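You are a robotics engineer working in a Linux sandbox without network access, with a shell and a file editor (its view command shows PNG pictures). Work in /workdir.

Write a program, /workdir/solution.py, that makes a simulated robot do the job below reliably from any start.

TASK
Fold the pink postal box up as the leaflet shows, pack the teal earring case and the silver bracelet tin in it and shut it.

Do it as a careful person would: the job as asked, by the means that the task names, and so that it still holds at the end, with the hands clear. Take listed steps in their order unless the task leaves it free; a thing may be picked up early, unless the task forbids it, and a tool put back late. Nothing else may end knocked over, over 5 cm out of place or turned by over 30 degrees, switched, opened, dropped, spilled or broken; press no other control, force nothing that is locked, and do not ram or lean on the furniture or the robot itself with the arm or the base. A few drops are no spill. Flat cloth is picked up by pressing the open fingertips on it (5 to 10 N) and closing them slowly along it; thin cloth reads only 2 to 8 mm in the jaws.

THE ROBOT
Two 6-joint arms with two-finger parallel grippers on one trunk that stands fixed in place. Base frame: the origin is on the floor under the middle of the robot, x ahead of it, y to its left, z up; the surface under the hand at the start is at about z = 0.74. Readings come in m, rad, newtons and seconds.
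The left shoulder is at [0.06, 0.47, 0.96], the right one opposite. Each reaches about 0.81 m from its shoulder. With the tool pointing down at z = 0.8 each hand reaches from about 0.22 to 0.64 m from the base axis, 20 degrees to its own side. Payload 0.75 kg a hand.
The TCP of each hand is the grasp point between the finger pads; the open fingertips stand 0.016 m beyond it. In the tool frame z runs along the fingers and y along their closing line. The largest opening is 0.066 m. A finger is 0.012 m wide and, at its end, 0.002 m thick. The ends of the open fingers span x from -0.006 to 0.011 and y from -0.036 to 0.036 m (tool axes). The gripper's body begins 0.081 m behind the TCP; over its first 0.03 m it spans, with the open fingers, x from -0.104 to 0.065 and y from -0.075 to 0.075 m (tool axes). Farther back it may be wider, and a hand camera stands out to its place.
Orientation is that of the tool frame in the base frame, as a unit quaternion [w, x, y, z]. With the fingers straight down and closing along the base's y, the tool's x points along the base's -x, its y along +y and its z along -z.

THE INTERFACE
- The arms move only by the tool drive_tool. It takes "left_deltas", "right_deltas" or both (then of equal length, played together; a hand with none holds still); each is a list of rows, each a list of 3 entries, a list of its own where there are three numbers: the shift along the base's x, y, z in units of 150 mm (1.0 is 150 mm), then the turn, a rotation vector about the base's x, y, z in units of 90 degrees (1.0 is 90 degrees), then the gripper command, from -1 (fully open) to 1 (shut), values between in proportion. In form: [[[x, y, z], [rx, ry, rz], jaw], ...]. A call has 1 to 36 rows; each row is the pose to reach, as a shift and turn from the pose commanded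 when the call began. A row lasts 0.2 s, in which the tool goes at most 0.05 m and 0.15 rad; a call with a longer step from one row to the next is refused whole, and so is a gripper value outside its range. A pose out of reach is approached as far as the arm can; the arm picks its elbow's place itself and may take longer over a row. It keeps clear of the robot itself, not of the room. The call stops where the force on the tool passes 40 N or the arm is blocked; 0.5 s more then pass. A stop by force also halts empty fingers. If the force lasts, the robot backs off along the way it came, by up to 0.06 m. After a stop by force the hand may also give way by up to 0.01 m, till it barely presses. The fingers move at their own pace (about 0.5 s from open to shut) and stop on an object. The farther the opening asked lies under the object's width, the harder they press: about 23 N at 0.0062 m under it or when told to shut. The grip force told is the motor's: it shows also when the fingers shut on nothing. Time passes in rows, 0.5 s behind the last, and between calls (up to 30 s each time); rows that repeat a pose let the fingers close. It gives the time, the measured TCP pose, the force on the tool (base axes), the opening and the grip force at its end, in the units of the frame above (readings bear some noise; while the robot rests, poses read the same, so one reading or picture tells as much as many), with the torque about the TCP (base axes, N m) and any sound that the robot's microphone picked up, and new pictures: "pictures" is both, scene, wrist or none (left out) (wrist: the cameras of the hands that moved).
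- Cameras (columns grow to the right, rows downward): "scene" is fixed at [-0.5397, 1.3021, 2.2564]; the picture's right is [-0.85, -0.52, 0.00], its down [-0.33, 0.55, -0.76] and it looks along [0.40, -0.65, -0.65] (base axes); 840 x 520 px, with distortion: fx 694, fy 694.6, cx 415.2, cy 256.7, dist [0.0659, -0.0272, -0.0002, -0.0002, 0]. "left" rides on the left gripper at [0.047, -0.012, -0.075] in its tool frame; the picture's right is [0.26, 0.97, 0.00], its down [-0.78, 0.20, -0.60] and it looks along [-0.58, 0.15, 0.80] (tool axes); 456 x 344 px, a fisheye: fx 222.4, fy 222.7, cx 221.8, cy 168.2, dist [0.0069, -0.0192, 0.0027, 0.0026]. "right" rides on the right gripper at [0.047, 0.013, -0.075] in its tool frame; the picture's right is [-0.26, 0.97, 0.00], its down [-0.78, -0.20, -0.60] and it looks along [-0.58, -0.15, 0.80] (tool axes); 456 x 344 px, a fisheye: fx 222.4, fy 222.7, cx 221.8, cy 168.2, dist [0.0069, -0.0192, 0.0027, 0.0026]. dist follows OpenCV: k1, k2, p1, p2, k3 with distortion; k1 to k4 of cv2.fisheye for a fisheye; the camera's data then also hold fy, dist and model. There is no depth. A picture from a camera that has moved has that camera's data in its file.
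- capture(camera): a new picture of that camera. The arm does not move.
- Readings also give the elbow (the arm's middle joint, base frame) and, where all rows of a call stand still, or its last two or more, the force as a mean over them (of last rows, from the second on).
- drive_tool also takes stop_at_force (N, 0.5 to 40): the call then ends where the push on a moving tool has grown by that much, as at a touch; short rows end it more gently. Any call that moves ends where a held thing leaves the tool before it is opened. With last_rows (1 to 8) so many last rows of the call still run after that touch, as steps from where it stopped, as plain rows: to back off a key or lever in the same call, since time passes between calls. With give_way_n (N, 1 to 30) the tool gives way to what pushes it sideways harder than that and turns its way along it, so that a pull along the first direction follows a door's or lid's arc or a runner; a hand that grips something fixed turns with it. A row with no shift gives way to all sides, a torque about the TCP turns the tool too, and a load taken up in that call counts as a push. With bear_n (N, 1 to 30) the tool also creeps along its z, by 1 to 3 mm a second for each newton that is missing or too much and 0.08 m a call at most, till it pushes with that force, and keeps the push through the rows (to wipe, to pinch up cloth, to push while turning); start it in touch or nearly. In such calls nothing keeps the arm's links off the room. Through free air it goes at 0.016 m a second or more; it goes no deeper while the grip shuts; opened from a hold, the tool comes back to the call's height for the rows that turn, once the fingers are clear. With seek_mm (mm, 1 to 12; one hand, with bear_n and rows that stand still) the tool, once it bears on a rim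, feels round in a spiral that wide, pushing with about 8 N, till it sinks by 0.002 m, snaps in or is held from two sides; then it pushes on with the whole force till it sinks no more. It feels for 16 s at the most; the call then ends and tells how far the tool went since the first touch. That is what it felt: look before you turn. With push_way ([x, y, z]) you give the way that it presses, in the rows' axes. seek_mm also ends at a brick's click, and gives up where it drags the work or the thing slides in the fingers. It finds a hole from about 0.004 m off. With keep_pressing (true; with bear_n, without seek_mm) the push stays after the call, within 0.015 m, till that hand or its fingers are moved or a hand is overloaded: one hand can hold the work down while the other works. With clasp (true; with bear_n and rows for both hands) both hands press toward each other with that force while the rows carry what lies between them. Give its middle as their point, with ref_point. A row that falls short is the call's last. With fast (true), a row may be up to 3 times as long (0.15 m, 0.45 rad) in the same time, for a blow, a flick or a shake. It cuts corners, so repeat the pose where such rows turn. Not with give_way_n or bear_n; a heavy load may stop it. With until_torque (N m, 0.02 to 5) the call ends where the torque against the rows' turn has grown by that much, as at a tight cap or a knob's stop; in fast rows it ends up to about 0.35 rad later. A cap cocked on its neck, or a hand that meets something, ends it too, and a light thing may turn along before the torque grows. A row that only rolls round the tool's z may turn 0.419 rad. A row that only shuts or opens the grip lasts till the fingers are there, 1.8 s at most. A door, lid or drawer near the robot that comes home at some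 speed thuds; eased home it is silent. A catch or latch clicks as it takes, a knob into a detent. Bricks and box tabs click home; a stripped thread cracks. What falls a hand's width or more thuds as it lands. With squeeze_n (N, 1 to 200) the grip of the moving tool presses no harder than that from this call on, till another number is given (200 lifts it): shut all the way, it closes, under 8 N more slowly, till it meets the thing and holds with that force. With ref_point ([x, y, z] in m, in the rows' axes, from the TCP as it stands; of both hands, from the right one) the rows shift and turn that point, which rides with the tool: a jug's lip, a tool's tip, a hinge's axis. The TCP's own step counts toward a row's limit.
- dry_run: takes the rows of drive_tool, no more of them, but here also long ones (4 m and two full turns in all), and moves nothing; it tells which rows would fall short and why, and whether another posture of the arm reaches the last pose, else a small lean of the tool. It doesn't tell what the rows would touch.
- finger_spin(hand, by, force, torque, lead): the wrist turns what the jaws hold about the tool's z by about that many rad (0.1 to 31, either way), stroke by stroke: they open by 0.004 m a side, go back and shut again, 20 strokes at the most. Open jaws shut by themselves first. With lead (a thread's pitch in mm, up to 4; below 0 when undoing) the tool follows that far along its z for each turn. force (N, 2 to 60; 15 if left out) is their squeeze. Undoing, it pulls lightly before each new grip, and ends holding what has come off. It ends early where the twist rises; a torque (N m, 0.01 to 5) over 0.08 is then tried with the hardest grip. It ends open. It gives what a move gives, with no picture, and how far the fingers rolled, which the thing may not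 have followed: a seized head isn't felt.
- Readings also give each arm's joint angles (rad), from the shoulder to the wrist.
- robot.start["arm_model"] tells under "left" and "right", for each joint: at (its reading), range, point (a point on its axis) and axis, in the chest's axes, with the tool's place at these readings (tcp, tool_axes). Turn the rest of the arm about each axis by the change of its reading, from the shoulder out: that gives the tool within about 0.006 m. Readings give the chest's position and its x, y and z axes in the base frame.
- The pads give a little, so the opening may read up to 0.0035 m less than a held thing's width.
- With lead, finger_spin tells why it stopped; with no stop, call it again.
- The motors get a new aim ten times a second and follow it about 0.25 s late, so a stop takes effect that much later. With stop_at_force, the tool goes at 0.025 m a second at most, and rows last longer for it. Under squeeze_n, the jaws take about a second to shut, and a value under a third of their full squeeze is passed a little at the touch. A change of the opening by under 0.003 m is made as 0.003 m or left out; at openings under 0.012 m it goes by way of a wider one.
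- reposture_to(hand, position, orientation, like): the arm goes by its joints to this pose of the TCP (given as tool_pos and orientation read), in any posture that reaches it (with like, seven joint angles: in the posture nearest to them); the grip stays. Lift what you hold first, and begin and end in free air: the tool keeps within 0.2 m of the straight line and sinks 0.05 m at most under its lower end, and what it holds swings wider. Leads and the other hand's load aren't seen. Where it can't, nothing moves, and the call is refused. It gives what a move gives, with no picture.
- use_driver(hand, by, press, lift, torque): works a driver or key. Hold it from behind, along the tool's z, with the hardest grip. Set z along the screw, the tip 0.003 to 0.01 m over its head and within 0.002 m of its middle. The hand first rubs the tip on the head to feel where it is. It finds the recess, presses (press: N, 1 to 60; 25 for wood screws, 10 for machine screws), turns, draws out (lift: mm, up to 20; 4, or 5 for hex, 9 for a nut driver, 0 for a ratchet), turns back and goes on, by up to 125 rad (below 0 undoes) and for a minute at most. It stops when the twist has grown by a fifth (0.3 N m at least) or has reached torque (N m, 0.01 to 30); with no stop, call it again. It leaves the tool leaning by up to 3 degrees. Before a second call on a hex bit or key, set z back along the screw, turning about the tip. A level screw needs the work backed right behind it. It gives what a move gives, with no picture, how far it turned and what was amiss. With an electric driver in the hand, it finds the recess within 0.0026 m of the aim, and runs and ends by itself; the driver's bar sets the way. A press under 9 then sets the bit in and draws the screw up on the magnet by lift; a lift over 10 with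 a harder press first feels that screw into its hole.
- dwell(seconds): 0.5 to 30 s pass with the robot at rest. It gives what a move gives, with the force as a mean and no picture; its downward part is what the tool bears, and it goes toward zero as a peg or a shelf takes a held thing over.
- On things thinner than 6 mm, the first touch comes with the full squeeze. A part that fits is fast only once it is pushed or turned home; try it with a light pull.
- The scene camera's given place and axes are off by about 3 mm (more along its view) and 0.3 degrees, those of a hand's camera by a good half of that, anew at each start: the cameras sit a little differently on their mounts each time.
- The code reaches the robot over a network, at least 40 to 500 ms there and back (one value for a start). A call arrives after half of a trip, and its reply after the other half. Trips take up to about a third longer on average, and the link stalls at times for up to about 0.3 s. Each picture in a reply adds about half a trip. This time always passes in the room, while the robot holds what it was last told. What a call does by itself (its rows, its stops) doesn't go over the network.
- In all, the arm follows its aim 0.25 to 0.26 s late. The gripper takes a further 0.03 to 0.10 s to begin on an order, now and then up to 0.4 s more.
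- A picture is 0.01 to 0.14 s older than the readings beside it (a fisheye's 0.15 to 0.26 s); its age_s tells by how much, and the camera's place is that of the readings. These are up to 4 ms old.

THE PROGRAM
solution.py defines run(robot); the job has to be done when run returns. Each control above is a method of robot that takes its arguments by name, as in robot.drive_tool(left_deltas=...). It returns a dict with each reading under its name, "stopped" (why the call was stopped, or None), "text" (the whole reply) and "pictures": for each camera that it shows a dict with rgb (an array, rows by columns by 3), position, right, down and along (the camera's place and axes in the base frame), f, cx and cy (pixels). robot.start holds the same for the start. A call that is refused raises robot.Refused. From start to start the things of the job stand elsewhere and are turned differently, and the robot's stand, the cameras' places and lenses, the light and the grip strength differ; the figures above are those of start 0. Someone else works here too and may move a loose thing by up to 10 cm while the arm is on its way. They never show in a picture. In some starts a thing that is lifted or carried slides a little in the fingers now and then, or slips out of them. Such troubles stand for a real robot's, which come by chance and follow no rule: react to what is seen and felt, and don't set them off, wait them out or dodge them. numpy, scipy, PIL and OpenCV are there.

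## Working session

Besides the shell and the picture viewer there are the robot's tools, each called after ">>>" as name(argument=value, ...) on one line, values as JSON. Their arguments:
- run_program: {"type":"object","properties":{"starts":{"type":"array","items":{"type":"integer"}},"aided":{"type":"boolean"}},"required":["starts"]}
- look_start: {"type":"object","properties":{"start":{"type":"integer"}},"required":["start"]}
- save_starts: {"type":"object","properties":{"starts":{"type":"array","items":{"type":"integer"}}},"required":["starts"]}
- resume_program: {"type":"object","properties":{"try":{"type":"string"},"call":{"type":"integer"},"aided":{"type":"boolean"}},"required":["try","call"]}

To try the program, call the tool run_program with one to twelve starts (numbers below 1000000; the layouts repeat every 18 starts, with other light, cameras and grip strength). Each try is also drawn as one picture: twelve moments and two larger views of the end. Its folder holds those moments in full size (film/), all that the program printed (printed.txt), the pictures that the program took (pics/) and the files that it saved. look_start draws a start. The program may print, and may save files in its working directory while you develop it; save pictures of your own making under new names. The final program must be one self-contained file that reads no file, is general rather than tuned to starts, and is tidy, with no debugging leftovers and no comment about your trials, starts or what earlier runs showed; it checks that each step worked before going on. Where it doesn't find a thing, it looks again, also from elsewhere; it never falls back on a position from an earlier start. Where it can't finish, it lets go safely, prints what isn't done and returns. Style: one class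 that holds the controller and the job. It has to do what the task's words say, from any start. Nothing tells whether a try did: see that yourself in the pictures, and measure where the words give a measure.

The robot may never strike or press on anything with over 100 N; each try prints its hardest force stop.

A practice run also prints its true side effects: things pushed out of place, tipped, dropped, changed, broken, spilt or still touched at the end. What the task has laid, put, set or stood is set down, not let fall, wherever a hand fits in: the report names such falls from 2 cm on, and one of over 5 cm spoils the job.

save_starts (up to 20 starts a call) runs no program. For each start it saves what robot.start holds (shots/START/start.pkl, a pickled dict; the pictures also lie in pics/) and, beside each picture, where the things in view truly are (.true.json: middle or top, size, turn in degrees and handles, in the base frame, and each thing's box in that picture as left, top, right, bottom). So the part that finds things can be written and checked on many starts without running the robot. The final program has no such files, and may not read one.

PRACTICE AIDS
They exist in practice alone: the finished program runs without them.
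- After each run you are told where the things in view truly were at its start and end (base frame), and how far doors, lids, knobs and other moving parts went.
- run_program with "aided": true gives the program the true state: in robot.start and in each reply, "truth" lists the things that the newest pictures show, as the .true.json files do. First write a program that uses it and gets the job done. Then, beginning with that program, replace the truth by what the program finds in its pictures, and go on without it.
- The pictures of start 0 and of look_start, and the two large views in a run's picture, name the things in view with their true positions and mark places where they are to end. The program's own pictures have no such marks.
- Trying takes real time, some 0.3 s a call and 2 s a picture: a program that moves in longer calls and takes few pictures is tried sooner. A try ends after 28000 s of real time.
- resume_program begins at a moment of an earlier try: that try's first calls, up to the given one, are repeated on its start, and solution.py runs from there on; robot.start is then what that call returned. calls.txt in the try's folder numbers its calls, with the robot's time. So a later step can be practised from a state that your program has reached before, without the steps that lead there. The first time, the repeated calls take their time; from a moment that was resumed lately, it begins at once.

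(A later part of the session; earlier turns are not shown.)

```bash
cd /workdir; ls; wc src/*.py; cat dev/dev2.py; cat d.sh
```

```text
bak
d.sh
dev
pics
runs
shots
snaps
solution.py
src
start0
  213  1434  9224 src/a_head.py
  184  1497 10764 src/a_view.py
   41   386  2534 src/a_wmatch.py
  196  1393 10445 src/b_arm.py
  181  1314 10317 src/c_plan.py
  222  1597 12731 src/d_fold.py
  208  1462 12499 src/e_look.py
  139   909  7841 src/e_pack.py
   84   585  5199 src/e_shut.py
   56   405  3186 src/f_job.py
 1524 10982 84740 total
import sys, pickle, os, glob, time, copy
SRC=''.join(open(f).read() for f in sorted(glob.glob('/workdir/src/[a-y]_*.py')))
_p=f'/tmp/_all_{os.getpid()}.py'; open(_p,'w').write(SRC)
exec(compile(SRC,_p,'exec'))
sys.path.insert(0,'/workdir/dev')
np.set_printoptions(suppress=True,precision=3,linewidth=200)
TN={'back wall':'back','front wall':'front','left side':'side-','right side':'side+','wall top':'top','inner wall':'inner','left back ear':'back ear-','right back ear':'back ear+','left front ear':'front ear-','right front ear':'front ear+','lid':'lid','lid flap':'flap','left lid wing':'wing-','right lid wing':'wing+'}
AB={'back ear-':'eB-','back ear+':'eB+','front ear-':'eF-','front ear+':'eF+','side-':'s-','side+':'s+','wing-':'w-','wing+':'w+'}
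def flat_pose(x,y,yaw): return pose((x,y,TABLE),rot(EZ*yaw))
def fmt(v,n=0): return ','.join(f'{x:.{n}f}' for x in v)
class Dev(BoxPacker):
    """truth is only printed, never used"""
    quiet=True; tpose=None; stepno=0
    def __init__(s,robot):
        s.log=[('start',{},robot.start,None)]; s.ncall=0; s.states={}; s.fits=[]; s.shown={}; s.t0=time.time()
        if robot.start.get('t',1)==0: super().__init__(robot)
        else: s.robot=robot; s.now=robot.start
        s.T={}; s.tang={}; s.upd(robot.start); s.out=open('detail.txt','w')
    def p(s,*a): print(*a,file=s.out,flush=True)
    def upd(s,r):
        if r.get('truth'):
            s.seen={}
            for t in r['truth']:
                n=t['name'].replace('pink postal box','').strip(); s.T[n]=t
                if n in TN: s.tang[TN[n]]=t['now']; s.seen[TN[n]]=t
            if len(s.seen)>=3: s.tpose=s.fitbox()
    def titems(s):
        return {k:pose(np.array(s.T[n]['centre'])-EZ*.009,turn(EZ,s.T[n]['yaw'])) for k,n in (('case','teal earring case'),('tin','silver bracelet tin'))}
    def fitbox(s):
        F=panel_frames(s.tang); A=np.array([F[n][:3,3] for n in s.seen]); B=np.array([t['pivot'] for t in s.seen.values()])
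        a,b=A.mean(0),B.mean(0); A=A-a; B=B-b
        yaw=np.arctan2((A[:,0]*B[:,1]-A[:,1]*B[:,0]).sum(),(A[:,:2]*B[:,:2]).sum())
        p=b-rot(EZ*yaw)@a
        return flat_pose(p[0],p[1],yaw)
    def call(s,name,**k):
        r=super().call(name,**k); s.ncall+=1; s.upd(r)
        for l in r.get('text','').split('\n'):
            if l and "stops so far" not in l and not l.startswith(('left_','right_','chest','t:','left joints','right joints')) and name!='capture': s.p('   >>',s.ncall,l[:150])
        s.log.append((name,{},r,dict(tool={h:s.tool(h) for h in HANDS},box=s.box,tpose=s.tpose,tang=dict(s.tang),angles=dict(s.angles),n=s.ncall)))
        return r
    def save(s):
        s.states[s.ncall]=pickle.dumps({k:v for k,v in s.__dict__.items() if k not in('robot','log','states','sightings','lens','out','fits','t0')})
    def back(s,run,call,start=None):
        f=glob.glob(f'/workdir/runs/{run:03d}_start'+('*' if start is None else str(start)))[0]
        st=pickle.load(open(f+'/states.pkl','rb')); s.__dict__.update(pickle.loads(st[call])); s.now={k:v for k,v in s.now.items() if k!='pictures'}
        s.lens={h:s.unpack(v) for h,v in st['lens'].items()}; s.sightings=[]; s.__dict__.setdefault('packed',{})
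        for v in s.lens.values(): v.cover=v.hidden
    @staticmethod
    def pack_view(v): return (v.pic,v.T,v.hand,v.q,v.hidden)
    @staticmethod
    def unpack(p):
        v=View(*p[:4]); v.hidden=p[4]; v.cover|=v.hidden; return v
    def dump(s):
        for e in s.log[1:]: e[2].pop('pictures',None); e[2].pop('truth',None)
        s.states['lens']={h:s.pack_view(v) for h,v in s.lens.items()}
        pickle.dump((s.log,s.mount),open('log.pkl','wb')); pickle.dump(s.states,open('states.pkl','wb')); pickle.dump(s.fits,open('fits.pkl','wb'))
    def perr(s,B):
        if s.tpose is None: return ''
        d=gap(inv(s.tpose)@B,np.eye(4)); return f'{fmt(d[:3]*1e3)},{np.degrees(d[5]):.1f}'
    def note(s,what,*a):
        n=f'#{s.ncall}'
        if what=='step': s.save(); s.p(f'== {a[0]} {n} t={s.now["t"]:.0f} real={time.time()-s.t0:.0f}')
        elif what=='plan': s.p(f'plan {a[0].hand} {a[0].cost:.1f} at {fmt(s.box[:2,3],2)},{np.degrees(heading(s.box))%360:.0f}')
        elif what=='stroke': s.p(f'  stroke {fmt(a[0])} hold {fmt(apply(a[1],EZ*TIP)[:2]*1e3)} z {fmt(a[1][:3,2],1)}')
        elif what=='slide': s.p(f'slide {n} {a[0].hand} {a[0].cost:.1f} by {fmt(a[1][:2],2)},{np.degrees(a[1][2]):.0f}')
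        elif what=='route':
            if a[0]>1.5: s.p(f'  route {n} cost {a[0]:.1f}')
        elif what=='sight': s.p(f'  sight {a[0].hand[0]} {a[1].share:.2f} {a[1].count}'); s.fits.append(dict(what=what,n=s.ncall,views=[s.pack_view(a[0])],fit=a[1]._asdict(),tpose=s.tpose,tang=dict(s.tang)))
        elif what=='still': s.p('still',np.array(a[0])*1e3,''.join(a[1]))
        elif what=='calib': s.p(f'calib {n} rms {np.sqrt(np.mean(a[0]**2)):.2f} box {s.perr(s.box)}',*[h[0]+' '+fmt(np.degrees(s.calib[h][:6]),1) for h in HANDS])
        elif what=='marks': s.p(f'pad {fmt(a[0][:2,3],3)} {a[1]:.2f} leaflet {fmt(a[2][:2,3],3)},{np.degrees(heading(a[2])):.0f} {a[3]:.2f}')
        elif what in('look','inspect'):
            V,f=a; B=V[0].T@inv(f.cameras[0])@f.box if what=='look' else f.box
            ang=' '.join(f'{AB.get(k,k)}={v:.0f}'+(f'({s.tang[k]:.0f})' if k in s.tang else '')+('!' if abs(v-s.tang.get(k,v))>4 else '') for k,v in f.angles.items() if k in s.loose or what=='inspect' and abs(v-s.tang.get(k,v))>2.5)
            s.p(f'  {what} {n} {V[0].hand[0] if what=="look" else ""} sh {f.share:.2f} n {f.count} err {s.perr(B)} {ang}')
            s.fits.append(dict(what=what,n=s.ncall,views=[s.pack_view(v) for v in V],fit=f._asdict(),tpose=s.tpose,tang=dict(s.tang),box=s.box,angles=dict(s.angles),loose=dict(s.loose)))
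        elif what=='locate':
            t=s.T.get({'earring case':'teal earring case','bracelet tin':'silver bracelet tin'}[a[0]])
            s.p(f'  locate {n} {a[0][-4:]} {a[3]:.2f} at {fmt(a[2][:2,3],3)}',f"err {fmt((a[2][:2,3]-t['centre'][:2])*1e3)},{(np.degrees(heading(a[2]))-t['yaw']+45)%90-45:.0f}" if t else '')
            s.fits.append(dict(what=what,n=s.ncall,name=a[0],views=[s.pack_view(a[1])],T=a[2],contrast=a[3],truth=t))
        else: s.p(what,n,*a)
    def recover(s):
        import traceback; s.p('RECOVER',s.ncall,sys.exc_info()[1],[x.name for x in traceback.extract_tb(sys.exc_info()[2])[1:]]); super().recover()
    def show(s,label,h=None,y=0,cam=None):
        if s.quiet is True or s.quiet and label not in s.quiet or s.tpose is None: return
        for c in (cam or h or 'scene').split(): s.call('capture',camera=c)
        b=s.T.get('',{})
        txt=f"    {label:6s}#{s.ncall} box {s.perr(s.box)}"+(f" t{b['tilt']}" if b.get('tilt') else '')+' '+' '.join(f'{AB.get(k,k)}={v:.0f}' for k,v in s.tang.items() if abs(v-s.shown.get(k,0))>.8)
        s.shown.update({k:v for k,v in s.tang.items() if abs(v-s.shown.get(k,0))>.8})
        if h:
            T=inv(s.tpose)@s.tool(h); x=(4.5-5.5*np.tanh(8*T[2,0]))*MM
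            txt+=f" | {h[0]} {fmt(apply(T,[x,y,TIP])*1000,1)} F {fmt(s.box[:3,:3].T@s.now[h+'_contact_force'])} w{s.now[h+'_grip_width']*1000:.0f}"
        s.p(txt)
    def go(s,first=0,last=99):
        for k,step in enumerate(s.steps()):
            if first<=k<=last: s.stepno=k; s.achieve(*step)
        s.save(); s.p('END',s.ncall,'t',s.now['t'],'real',round(time.time()-s.t0))
def main(robot,f):
    s=Dev(robot)
    try: f(s)
    except Stuck as e:
        import traceback; s.p('STUCK',s.ncall,e,[(x.name,x.lineno) for x in traceback.extract_tb(e.__traceback__)[2:]]); print('STUCK',e)
    finally: s.dump()
#!/bin/bash
# d.sh RUN [START] : detail of a run
d=$(ls -d /workdir/runs/$(printf %03d $1)_start${2:-*} | head -1); cut -c1-${W:-175} $d/detail.txt; tail -n 6 $d/printed.txt | cut -c1-200
```

```bash
cd /workdir; cat src/a_head.py src/b_arm.py
```

```text
"""Fold the pink postal box, pack the earring case and the bracelet tin, and shut it.

Box frame: origin under the middle of the floor, x along the long side, y toward the lid, z up.
"""
import re
from collections import namedtuple
from functools import partial
from itertools import product

import cv2
import numpy as np
from scipy.optimize import least_squares
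from scipy.spatial import ConvexHull
from scipy.spatial.transform import Rotation

MM = 1e-3
EX, EY, EZ = np.eye(3)
TABLE = .74
CARD = 2.9 * MM
LEAFLET, LEAFLET_LEAN = (.42, .297), np.radians(27)
PAD = (.1, .18, .008)
ITEM_WIDTH, ITEM_HEIGHT = .056, .018

HANDS = ('left', 'right')
OTHER = {'left': 'right', 'right': 'left'}
SIDE = {'left': -1, 'right': 1}
JOINTS = [0, 1, 3, 4, 5, 6]
UPPER, BEND, FORE, HAND = .3059, .1959, .3001, .1997
TIP, OPEN = .016, .066
STIFF = np.array([100, 265, 227, 35, 45, 20.])       # N m / rad
BAND = np.array([4.5, 13, 9.3, 3, 3, 4.5]) * 1e-3    # rad that friction lets a joint trail
PARK = np.array([.2, -.37, 1.88, 0, 1.63, .2])
CALIB_DOUBT = np.r_[[.02] * 3, [.04] * 3, .02, .02, [.002] * 3, [.005] * 3, [.0012] * 3, [.003] * 3]
DOWN = np.diag([-1., 1, -1])

# The hand as balls: x, y, z, radius (mm, tool frame) and the finger that each rides on.
BALLS = np.array(
    [(x, s * y, z, r, s) for s in (1, -1) for x, y, z, r in (
        (4.5, 2, 10, 4), (0, 4, -3, 5), (9, 4, -3, 5), (-6, 9, -20, 8), (13, 9, -20, 8),
        (-12, 13, -38, 10), (17, 13, -38, 10), (-16, 15, -57, 12), (19, 15, -57, 12))]
    + [(x, y, -94, 21, 0) for x in (-17, 9) for y in (-56, -28, 0, 28, 56)]
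    + [(53, 0, -85, 21, 0), (-85, 0, -120, 33, 0), (-48, 0, -128, 20, 0),
       (-3, 0, -132, 38, 0), (0, 0, -168, 38, 0), (0, 0, -200, 44, 0)], float) * [MM, MM, MM, MM, 1]

# Corners of a finger (tool frame, y from its pad).
FINGER = np.array([(x, y, z) for z, xs, thick in ((16, (-1, 10), 2), (-57, (-22, 24), 25), (-75, (-22, 24), 40))
                   for x in xs for y in (0, thick)]) * MM

# Panels of the blank (mm): parent, a point of the crease, the way out from it, and the outline.
PANELS = {
    'floor': (None, (0, -61.5), (0, 1), [(-86.5, -61.5), (86.5, -61.5), (86.5, 61.5), (-86.5, 61.5)]),
    'front': ('floor', (0, -61.5), (0, -1), [(86.5, -61.5), (-86.5, -61.5), (-86.5, -119.4), (86.5, -119.4)]),
    'top': ('front', (0, -119.4), (0, -1), [(83.5, -119.4), (-83.5, -119.4), (-83.5, -126.3), (83.5, -126.3)]),
    'inner': ('top', (0, -126.3), (0, -1), [(83.5, -126.3), (-83.5, -126.3), (-82, -182.5), (82, -182.5)]),
    'back': ('floor', (0, 61.5), (0, 1), [(-86.5, 61.5), (86.5, 61.5), (86.5, 119.5), (-86.5, 119.5)]),
    'lid': ('back', (0, 119.5), (0, 1), [(-82.3, 119.5), (82.3, 119.5), (82.3, 232.8), (-82.3, 232.8)]),
    'flap': ('lid', (0, 232.8), (0, 1), [(-78, 232.8), (78, 232.8), (66, 283), (-66, 283)]),
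    **{name + mark: (parent + mark * (parent == 'side'), (s * x, y), (s * u, v), [(s * a, b) for a, b in outline][::s])
       for s, mark in ((1, '+'), (-1, '-')) for name, parent, (x, y), (u, v), outline in (
           ('side', 'floor', (86.5, 0), (1, 0), [(86.5, -58.2), (144.5, -58.2), (144.5, 58.2), (86.5, 58.2)]),
           ('front ear', 'side', (116, -58.2), (0, -1), [(143, -58.2), (89, -58.2), (89, -117), (134, -117), (143, -103)]),
           ('back ear', 'side', (116, 58.2), (0, 1), [(89, 58.2), (143, 58.2), (143, 103), (134, 117), (89, 117)]),
           ('wing', 'lid', (82.3, 176.5), (1, 0),
            [(82.3, 125), (86, 126), (100, 134), (115, 151), (126, 174), (131, 195), (131, 210), (82.3, 229)]))}}
FLOOR_BACK = [(x, y, (y - 25) ** 2 / 400) for x in (-20, 0, 20) for y in (15, 25, 35)]


Fit = namedtuple('Fit', 'box angles cameras score share count info')
Task = namedtuple('Task', 'paths costs widths picks hands', defaults=[HANDS])
Load = namedtuple('Load', 'hand name source grip')
Plan = namedtuple('Plan', 'cost hand path other')


class Stuck(Exception):
    """The job cannot go on."""


def unit(v):
    return np.asarray(v, float) / np.linalg.norm(v, axis=-1, keepdims=True)


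def rot(v):
    v = np.asarray(v, float)
    return cv2.Rodrigues(v)[0] if v.ndim == 1 else Rotation.from_rotvec(v).as_matrix()


def turn(axis, degrees):
    return rot(np.multiply.outer(np.radians(degrees), axis))


def pose(p=(0, 0, 0), R=np.eye(3)):
    T = np.zeros(np.broadcast_shapes(np.shape(p)[:-1], np.shape(R)[:-2]) + (4, 4))
    T[..., :3, :3], T[..., :3, 3], T[..., 3, 3] = R, p, 1
    return T


def inv(T):
    return pose(-T[:3, :3].T @ T[:3, 3], T[:3, :3].T)


def apply(T, P):
    return np.asarray(P) @ np.swapaxes(T[..., :3, :3], -1, -2) + (T[:3, 3] if T.ndim == 2 else T[..., None, :3, 3])


def nudge(x):
    return pose(x[:3], rot(x[3:]))


def gap(A, B):
    return np.r_[A[:3, 3] - B[:3, 3], Rotation.from_matrix(A[:3, :3] @ B[:3, :3].T).as_rotvec()]


def shifted(T, d):
    return pose(T[:3, 3] + d[:3], rot(d[3:]) @ T[:3, :3])


def raised(T, height):
    return pose(T[..., :3, 3] + EZ * height, T[..., :3, :3])


def heading(T):
    return np.arctan2(T[1, 0], T[0, 0])


def slid(T, steps=np.zeros(3)):
    """The pose laid flat on the table and moved by steps of x, y and yaw."""
    return pose(steps * [1, 1, 0] + [*T[:2, 3], TABLE], rot((steps[..., 2:] + heading(T)) * EZ))


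def by_tip(P, R, y=0.):
    """Tool pose that has the lower corner of the fingertip at tool y on the point P."""
    x = (4.5 - 5.5 * np.tanh(8 * R[..., 2, 0])) * MM
    return pose(P - R[..., 0] * x[..., None] - R[..., 1] * np.asarray(y)[..., None] - R[..., 2] * TIP, R)


def crease(name):
    """Frame of a panel in the flat blank: x out from its crease, y along it."""
    _, point, out, _ = PANELS[name]
    u = np.r_[out, 0.]
    return pose(np.r_[np.array(point) * MM, CARD / 2], np.column_stack([u, np.cross(EZ, u), EZ]))


NAMES = list(PANELS)
CREASES = {name: crease(name) for name in PANELS}
OUTLINES = {name: apply(inv(CREASES[name]), np.c_[np.array(p[3]) * MM, np.zeros(len(p[3]))])[:, :2]
            for name, p in PANELS.items()}
LINKS = {name: inv(CREASES[p[0]]) @ CREASES[name] for name, p in PANELS.items() if p[0]}


def panel_frames(angles):
    """Frames of all panels in the box frame, for fold angles in degrees."""
    frames = {'floor': CREASES['floor']}
    for name, link in LINKS.items():
        frames[name] = frames[PANELS[name][0]] @ link @ pose(R=rot(-EY * np.radians(angles.get(name, 0))))
    return frames


def box_distance(P, low, high):
    """Signed distance from points to a block that is square to the axes."""
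    d = np.maximum(low - P, P - high)
    return np.sqrt((np.maximum(d, 0) ** 2).sum(-1)) + np.minimum(d.max(-1), 0)


def hand_balls(T, width):
    return apply(T, BALLS[:, :3] + np.multiply.outer(np.asarray(width) / 2, BALLS[:, 4:] * EY))


def card_clearance(P, r, angles):
    """Least distance of balls (box frame) from the table and the panels that stand up."""
    d = P[..., 2] - CARD
    for name, frame in panel_frames(angles).items():
        if frame[2, 2] < .999 or frame[2, 3] > CARD:
            low, high = np.r_[OUTLINES[name].min(0), -CARD / 2], np.r_[OUTLINES[name].max(0), CARD / 2]
            d = np.minimum(d, box_distance(apply(inv(frame), P), low, high))
    return (d - r).min(-1)


def apart(A, ra, B, rb):
    """Least distances between each of the sets of balls A and each of B."""
    flat, ra, out = np.float32(B).reshape(-1, 3), np.float32(ra)[:, None], []
    for a in np.float32(A):
        d2 = (a * a).sum(1)[:, None] + (flat * flat).sum(1) - 2 * a @ flat.T
        out.append(((np.sqrt(np.maximum(d2, 0)) - ra).min(0).reshape(len(B), -1) - rb).min(1))
    return np.array(out)


class Stroke:
    """The family of hand poses that work across one crease; 'pick' narrows it down to one."""

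    def __init__(self, frame, stations, ramps, leans=range(-45, 46, 15)):
        self.frame, self.pick, self.offset, self.ramp = frame, slice(None), np.zeros(2), 0.
        self.grid = np.array(list(product(stations, ramps, leans, (1, -1))), float)
        station, ramp, lean, _ = self.grid.T
        self.costs = ((ramp - ramps[0]) / 12) ** 2 + (lean / 45) ** 2 + ((station - np.mean(stations)) / 80) ** 2

    @property
    def y(self):
        return self.grid[self.pick, 3] * OPEN / 2

    def at(self, out, up, ramp=None, width=OPEN / MM, push=(0, 0), finger=1, station=0., depth=0.):
        """Way with the tip of the outer (1) or inner (-1) finger at a place, in mm from the crease."""
        place, own, lean, flip = self.grid[self.pick].T
        R = turn(EY, own + (self.ramp if ramp is None else ramp)) @ turn(EZ, -90 * flip) @ DOWN @ turn(EY, -lean * flip)
        P = np.stack(np.broadcast_arrays(out + self.offset[0], place + station, up + self.offset[1]), -1) + depth * R[..., 2]
        T = self.frame @ by_tip(P * MM, R, finger * flip * width * MM / 2)
        return T, width * MM, self.frame[:3, :3] @ (push[0], 0, push[1])

    def arc(self, angle, radius, inward=0., along=0., lower=0.):
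        """Way on a circle round the crease, with a push toward the crease and along the circle."""
        c, s = np.cos(np.radians(angle)), np.sin(np.radians(angle))
        return self.at(radius * c, radius * s - lower, push=(-inward * c - along * s, -inward * s + along * c))


class BoxPacker:
    def __init__(self, robot):
        self.robot, self.now = robot, robot.start
        chest, model = np.array(self.now['chest position']), robot.start['arm_model']
        self.shoulder = {h: chest + model[h]['point'][1] for h in HANDS}
        self.limits = np.array(model['right']['range'])[JOINTS]
        self.mount = {h: inv(self.reading(h)) @ camera_pose(self.now['pictures'][h]) for h in HANDS}
        self.cmd = {h: self.reading(h) for h in HANDS}       # pose last sent to the robot
        self.aim = {h: self.joints(h) for h in HANDS}        # joint angles that it was meant to give
        self.width = {h: OPEN for h in HANDS}
        self.push = {h: np.zeros(3) for h in HANDS}
        self.bias = {h: np.zeros(6) for h in HANDS}
        self.lag = {h: np.zeros(6) for h in HANDS}
        self.calib = {h: np.zeros(20) for h in HANDS}        # joint offsets, sag, arm's foot, camera's seat
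        self.held = {h: False for h in HANDS}                # whether a hand holds the box down
        self.load, self.clicks = None, 0
        self.sightings, self.lens, self.blocks, self.desk, self.pad = [], {}, {}, None, None
        self.items, self.packed = {}, {}                     # poses in the base frame; in the box frame once packed
        self.box, self.angles = None, {name: 0. for name in LINKS}
        self.loose = {}                                      # creases worked since they were seen: least and most angle
        self.peaks = {}                                      # how far creases were bent over

    # ---------------------------------------------------------------- kinematics

    def call(self, name, **args):
        reply = getattr(self.robot, name)(**args)
        if 'left_tool_pos' in reply:
            self.now = reply
        self.clicks += sum(line.count('click') for line in reply['text'].splitlines() if 'heard' in line)
        return reply

    def reading(self, h):
        q = self.now[h + '_orientation']
        return pose(self.now[h + '_tool_pos'], Rotation.from_quat([*q[1:], q[0]]).as_matrix())

    def joints(self, h):
        return np.array(self.now[h + '_joint angles'])[JOINTS]

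    def fk(self, h, q):
        s = SIDE[h]
        Rz = rot(EZ * s * q[0])
        a, b = q[1] + BEND, q[1] + q[2]
        wrist = Rz @ [UPPER * np.sin(a) + FORE * np.sin(b), 0, UPPER * np.cos(a) + FORE * np.cos(b)]
        R = Rz @ rot(EY * b) @ rot(EZ * s * q[3]) @ rot(EY * q[4]) @ rot(EZ * s * q[5])
        return pose(self.shoulder[h] + wrist + HAND * R[:, 2], R)

    def ik(self, h, T):
        """Joint angles for an array of poses; the elbow stops at straight where they are too far."""
        w = T[..., :3, 3] - HAND * T[..., :3, 2] - self.shoulder[h]
        c = np.clip(((w * w).sum(-1) - UPPER ** 2 - FORE ** 2) / (2 * UPPER * FORE), -1, 1)
        elbow = np.arccos(c)
        a = np.arctan2(np.hypot(w[..., 0], w[..., 1]), w[..., 2]) - np.arctan2(FORE * np.sin(elbow), UPPER + FORE * c)
        yaw = np.arctan2(w[..., 1], w[..., 0])
        cy, sy, cb, sb = np.cos(yaw), np.sin(yaw), np.cos(a + elbow), np.sin(a + elbow)
        forearm = np.stack([cy * cb, sy * cb, -sb, -sy, cy, 0 * cy, cy * sb, sy * sb, cb], -1)
        W = forearm.reshape(yaw.shape + (3, 3)) @ T[..., :3, :3]
        s = SIDE[h]
        return np.stack([s * yaw, a - BEND, elbow + BEND, s * np.arctan2(W[..., 1, 2], W[..., 0, 2]),
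                         np.arccos(np.clip(W[..., 2, 2], -1, 1)), s * np.arctan2(W[..., 2, 1], -W[..., 2, 0])], -1)

    def jacobian(self, h, q):
        """Motion of the fingertips per joint, a row each."""
        tip = apply(self.fk(h, q), EZ * TIP)
        return np.array([apply(self.fk(h, q + 1e-4 * e), EZ * TIP) - tip for e in np.eye(6)]) / 1e-4

    def true_pose(self, h, q, c=None):
        c = self.calib[h] if c is None else c
        reach = UPPER * np.sin(q[1] + BEND) + FORE * np.sin(q[1] + q[2])
        sag = np.array([0, c[6] * (reach - .5), c[7] * (np.sin(q[1] + q[2]) - .8), 0, 0, 0])
        S = pose(self.shoulder[h])
        return S @ nudge(c[8:14]) @ inv(S) @ self.fk(h, q + c[:6] + sag)

    def tool(self, h):
        """Where the tool truly is now."""
        q = self.joints(h)
        return shifted(self.true_pose(h, q), gap(self.reading(h), self.fk(h, q)))

    def solve(self, h, T):
        """Joint readings at which the tool truly is at T."""
        q = self.ik(h, T)
        for _ in range(2):
            q = self.ik(h, shifted(T, gap(self.fk(h, q), self.true_pose(h, q))))
        return q

    @staticmethod
    def sag(q):
        """The command beyond q that bears the arm's weight."""
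        b = q[1] + q[2]
        hand = np.sin(b) * np.cos(q[4]) + np.cos(b) * np.sin(q[4]) * np.cos(q[3])
        shoulder = .042 * UPPER * np.sin(q[1] + BEND) + .0135 * np.sin(b) + .004 * hand
        return -np.array([0, shoulder, .0095 * np.sin(b) + .002 * hand, 0, .004 * hand, 0])

    # ---------------------------------------------------------------- motion

    def rows_for(self, h, steps):
        """Commands that lead through steps of (joints, opening, push) in spite of sag and friction."""
        rows, last = [], self.cmd[h]
        for i, (q, width, push) in enumerate(steps):
            step = q - self.aim[h]
            share = np.clip(np.abs(step) / .002, 0, 1)
            self.lag[h] = self.lag[h] * (1 - share) + share * np.sign(step) * BAND
            resting = i == len(steps) - 1 and i > 1 and steps[i - 2][0] is q
            load = self.jacobian(h, q) @ push / STIFF if push.any() else 0
            T = self.fk(h, q + self.lag[h] * (not resting) + self.sag(q) + self.bias[h] + load)
            d = gap(T, last)
            n = int(max(np.linalg.norm(d[:3]) / .049, np.linalg.norm(d[3:]) / .147)) + 1
            rows += [(shifted(last, d * j / n), width) for j in range(1, n + 1)]
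            last, self.aim[h], self.push[h] = T, q, push
        return rows

    def send(self, tracks, **options):
        """One call that plays rows of (commanded pose, opening)."""
        for h, rows in tracks.items():
            deltas = [(gap(T, self.cmd[h]), width) for T, width in rows]
            options[h + '_deltas'] = [[(d[:3] / .15).tolist(), (d[3:] / (np.pi / 2)).tolist(),
                                       float(np.clip(1 - 2 * width / OPEN, -1, 1))] for d, width in deltas]
            self.cmd[h], self.width[h] = rows[-1]
        reply = self.call('drive_tool', **options)
        if reply['stopped']:
            self.cmd = {h: self.reading(h) for h in HANDS}
        return reply

    def play(self, tracks, **options):
        """Drive one or both arms through their steps."""
        tracks = {h: self.rows_for(h, steps) for h, steps in tracks.items()}
        while True:
            n = min(36, max(map(len, tracks.values())))
            before, last = dict(self.cmd), all(len(rows) <= n for rows in tracks.values())
            reply = self.send({h: (rows + rows[-1:] * n)[:n] for h, rows in tracks.items()}, **(options if last else {}))
            stopped = reply['stopped'] or ''
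            if 'left the tool' in stopped and not self.load:
                row = int(re.search(r'row (\d+)', stopped)[1])
                for h in HANDS:
                    self.command(h, tracks[h][min(row, len(tracks[h])) - 1][0] if h in tracks else before[h])
                tracks = {h: rows[row:] or rows[-1:] for h, rows in tracks.items()}
            elif stopped or 'short' in reply['text']:
                raise Stuck(stopped or 'the arm fell short')
            elif last:
                return reply
            else:
                tracks = {h: rows[n:] or rows[-1:] for h, rows in tracks.items()}

    def line(self, h, ways, speed):
        """Steps along straight lines through ways of (true pose, opening, push)."""
        steps, last = [], (self.true_pose(h, self.aim[h]), self.width[h], self.push[h])
        for T, width, push in ways:
            d = gap(T, last[0])
            n = int(max(np.linalg.norm(d[:3]) / (speed * .2), np.linalg.norm(d[3:]) / min(.12, speed * 2),
                        abs(width - last[1]) / (speed * .4))) + 1
            for t in np.arange(1, n + 1) / n:
                steps.append((self.solve(h, shifted(last[0], d * t)), last[1] + t * (width - last[1]),
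                              last[2] + t * (push - last[2])))
            last = T, width, push
        return steps

    def follow(self, h, ways, speed=.08, rest=2, **options):
        steps = self.line(h, ways, speed)
        return self.play({h: steps + steps[-1:] * rest}, **options)

    def move(self, h, T, speed=.08, width=None, push=(0, 0, 0), **options):
        return self.follow(h, [(T, self.width[h] if width is None else width, np.array(push, float))], speed, **options)

    def swing(self, h, postures, width=None):
        """Steps through postures by the joints."""
        qs = [self.aim[h]]
        for q in postures:
            q0 = qs[-1]
            n = int((np.abs(q - q0) / [.12, .12, .12, .14, .14, .2]).max()) + 2
            qs += [q0 + (q - q0) * (1 - np.cos(np.pi * i / n)) / 2 for i in range(1, n + 1)]
        steps = [(q, self.width[h] if width is None else width, np.zeros(3)) for q in qs[1:]]
        return steps + steps[-1:] * 2

    def command(self, h, T):
        """Go to a commanded pose by the robot's own means, which makes that command known."""
        x = Rotation.from_matrix(T[:3, :3]).as_quat()
        self.cmd[h] = T
        self.call('reposture_to', hand=h, position=T[:3, 3].tolist(), orientation=[x[3], *x[:3]],
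                  like=np.insert(self.ik(h, T), 2, 0).tolist())

    def sync(self, h, q):
        self.aim[h], self.lag[h], self.bias[h], self.push[h] = q, np.zeros(6), np.zeros(6), np.zeros(3)
        self.command(h, self.fk(h, q + self.sag(q)))

    def settle(self, h, tol=1 * MM, tries=2):
        """In free air: correct what the arm is still off its aim."""
        q = self.aim[h]
        for _ in range(tries):
            if np.linalg.norm(gap(self.fk(h, q), self.reading(h))[:3]) < tol:
                break
            at = self.ik(h, self.reading(h))
            self.bias[h] = np.clip(self.bias[h] + (q - at) * np.abs(self.lag[h] / BAND), -.02, .02)
            self.aim[h] = at
            self.play({h: [(q, self.width[h], np.zeros(3))] * 3})
        if np.linalg.norm(gap(self.fk(h, q), self.reading(h))[:3]) > 8 * MM:
            raise Stuck('the hand does not get to its place')
```

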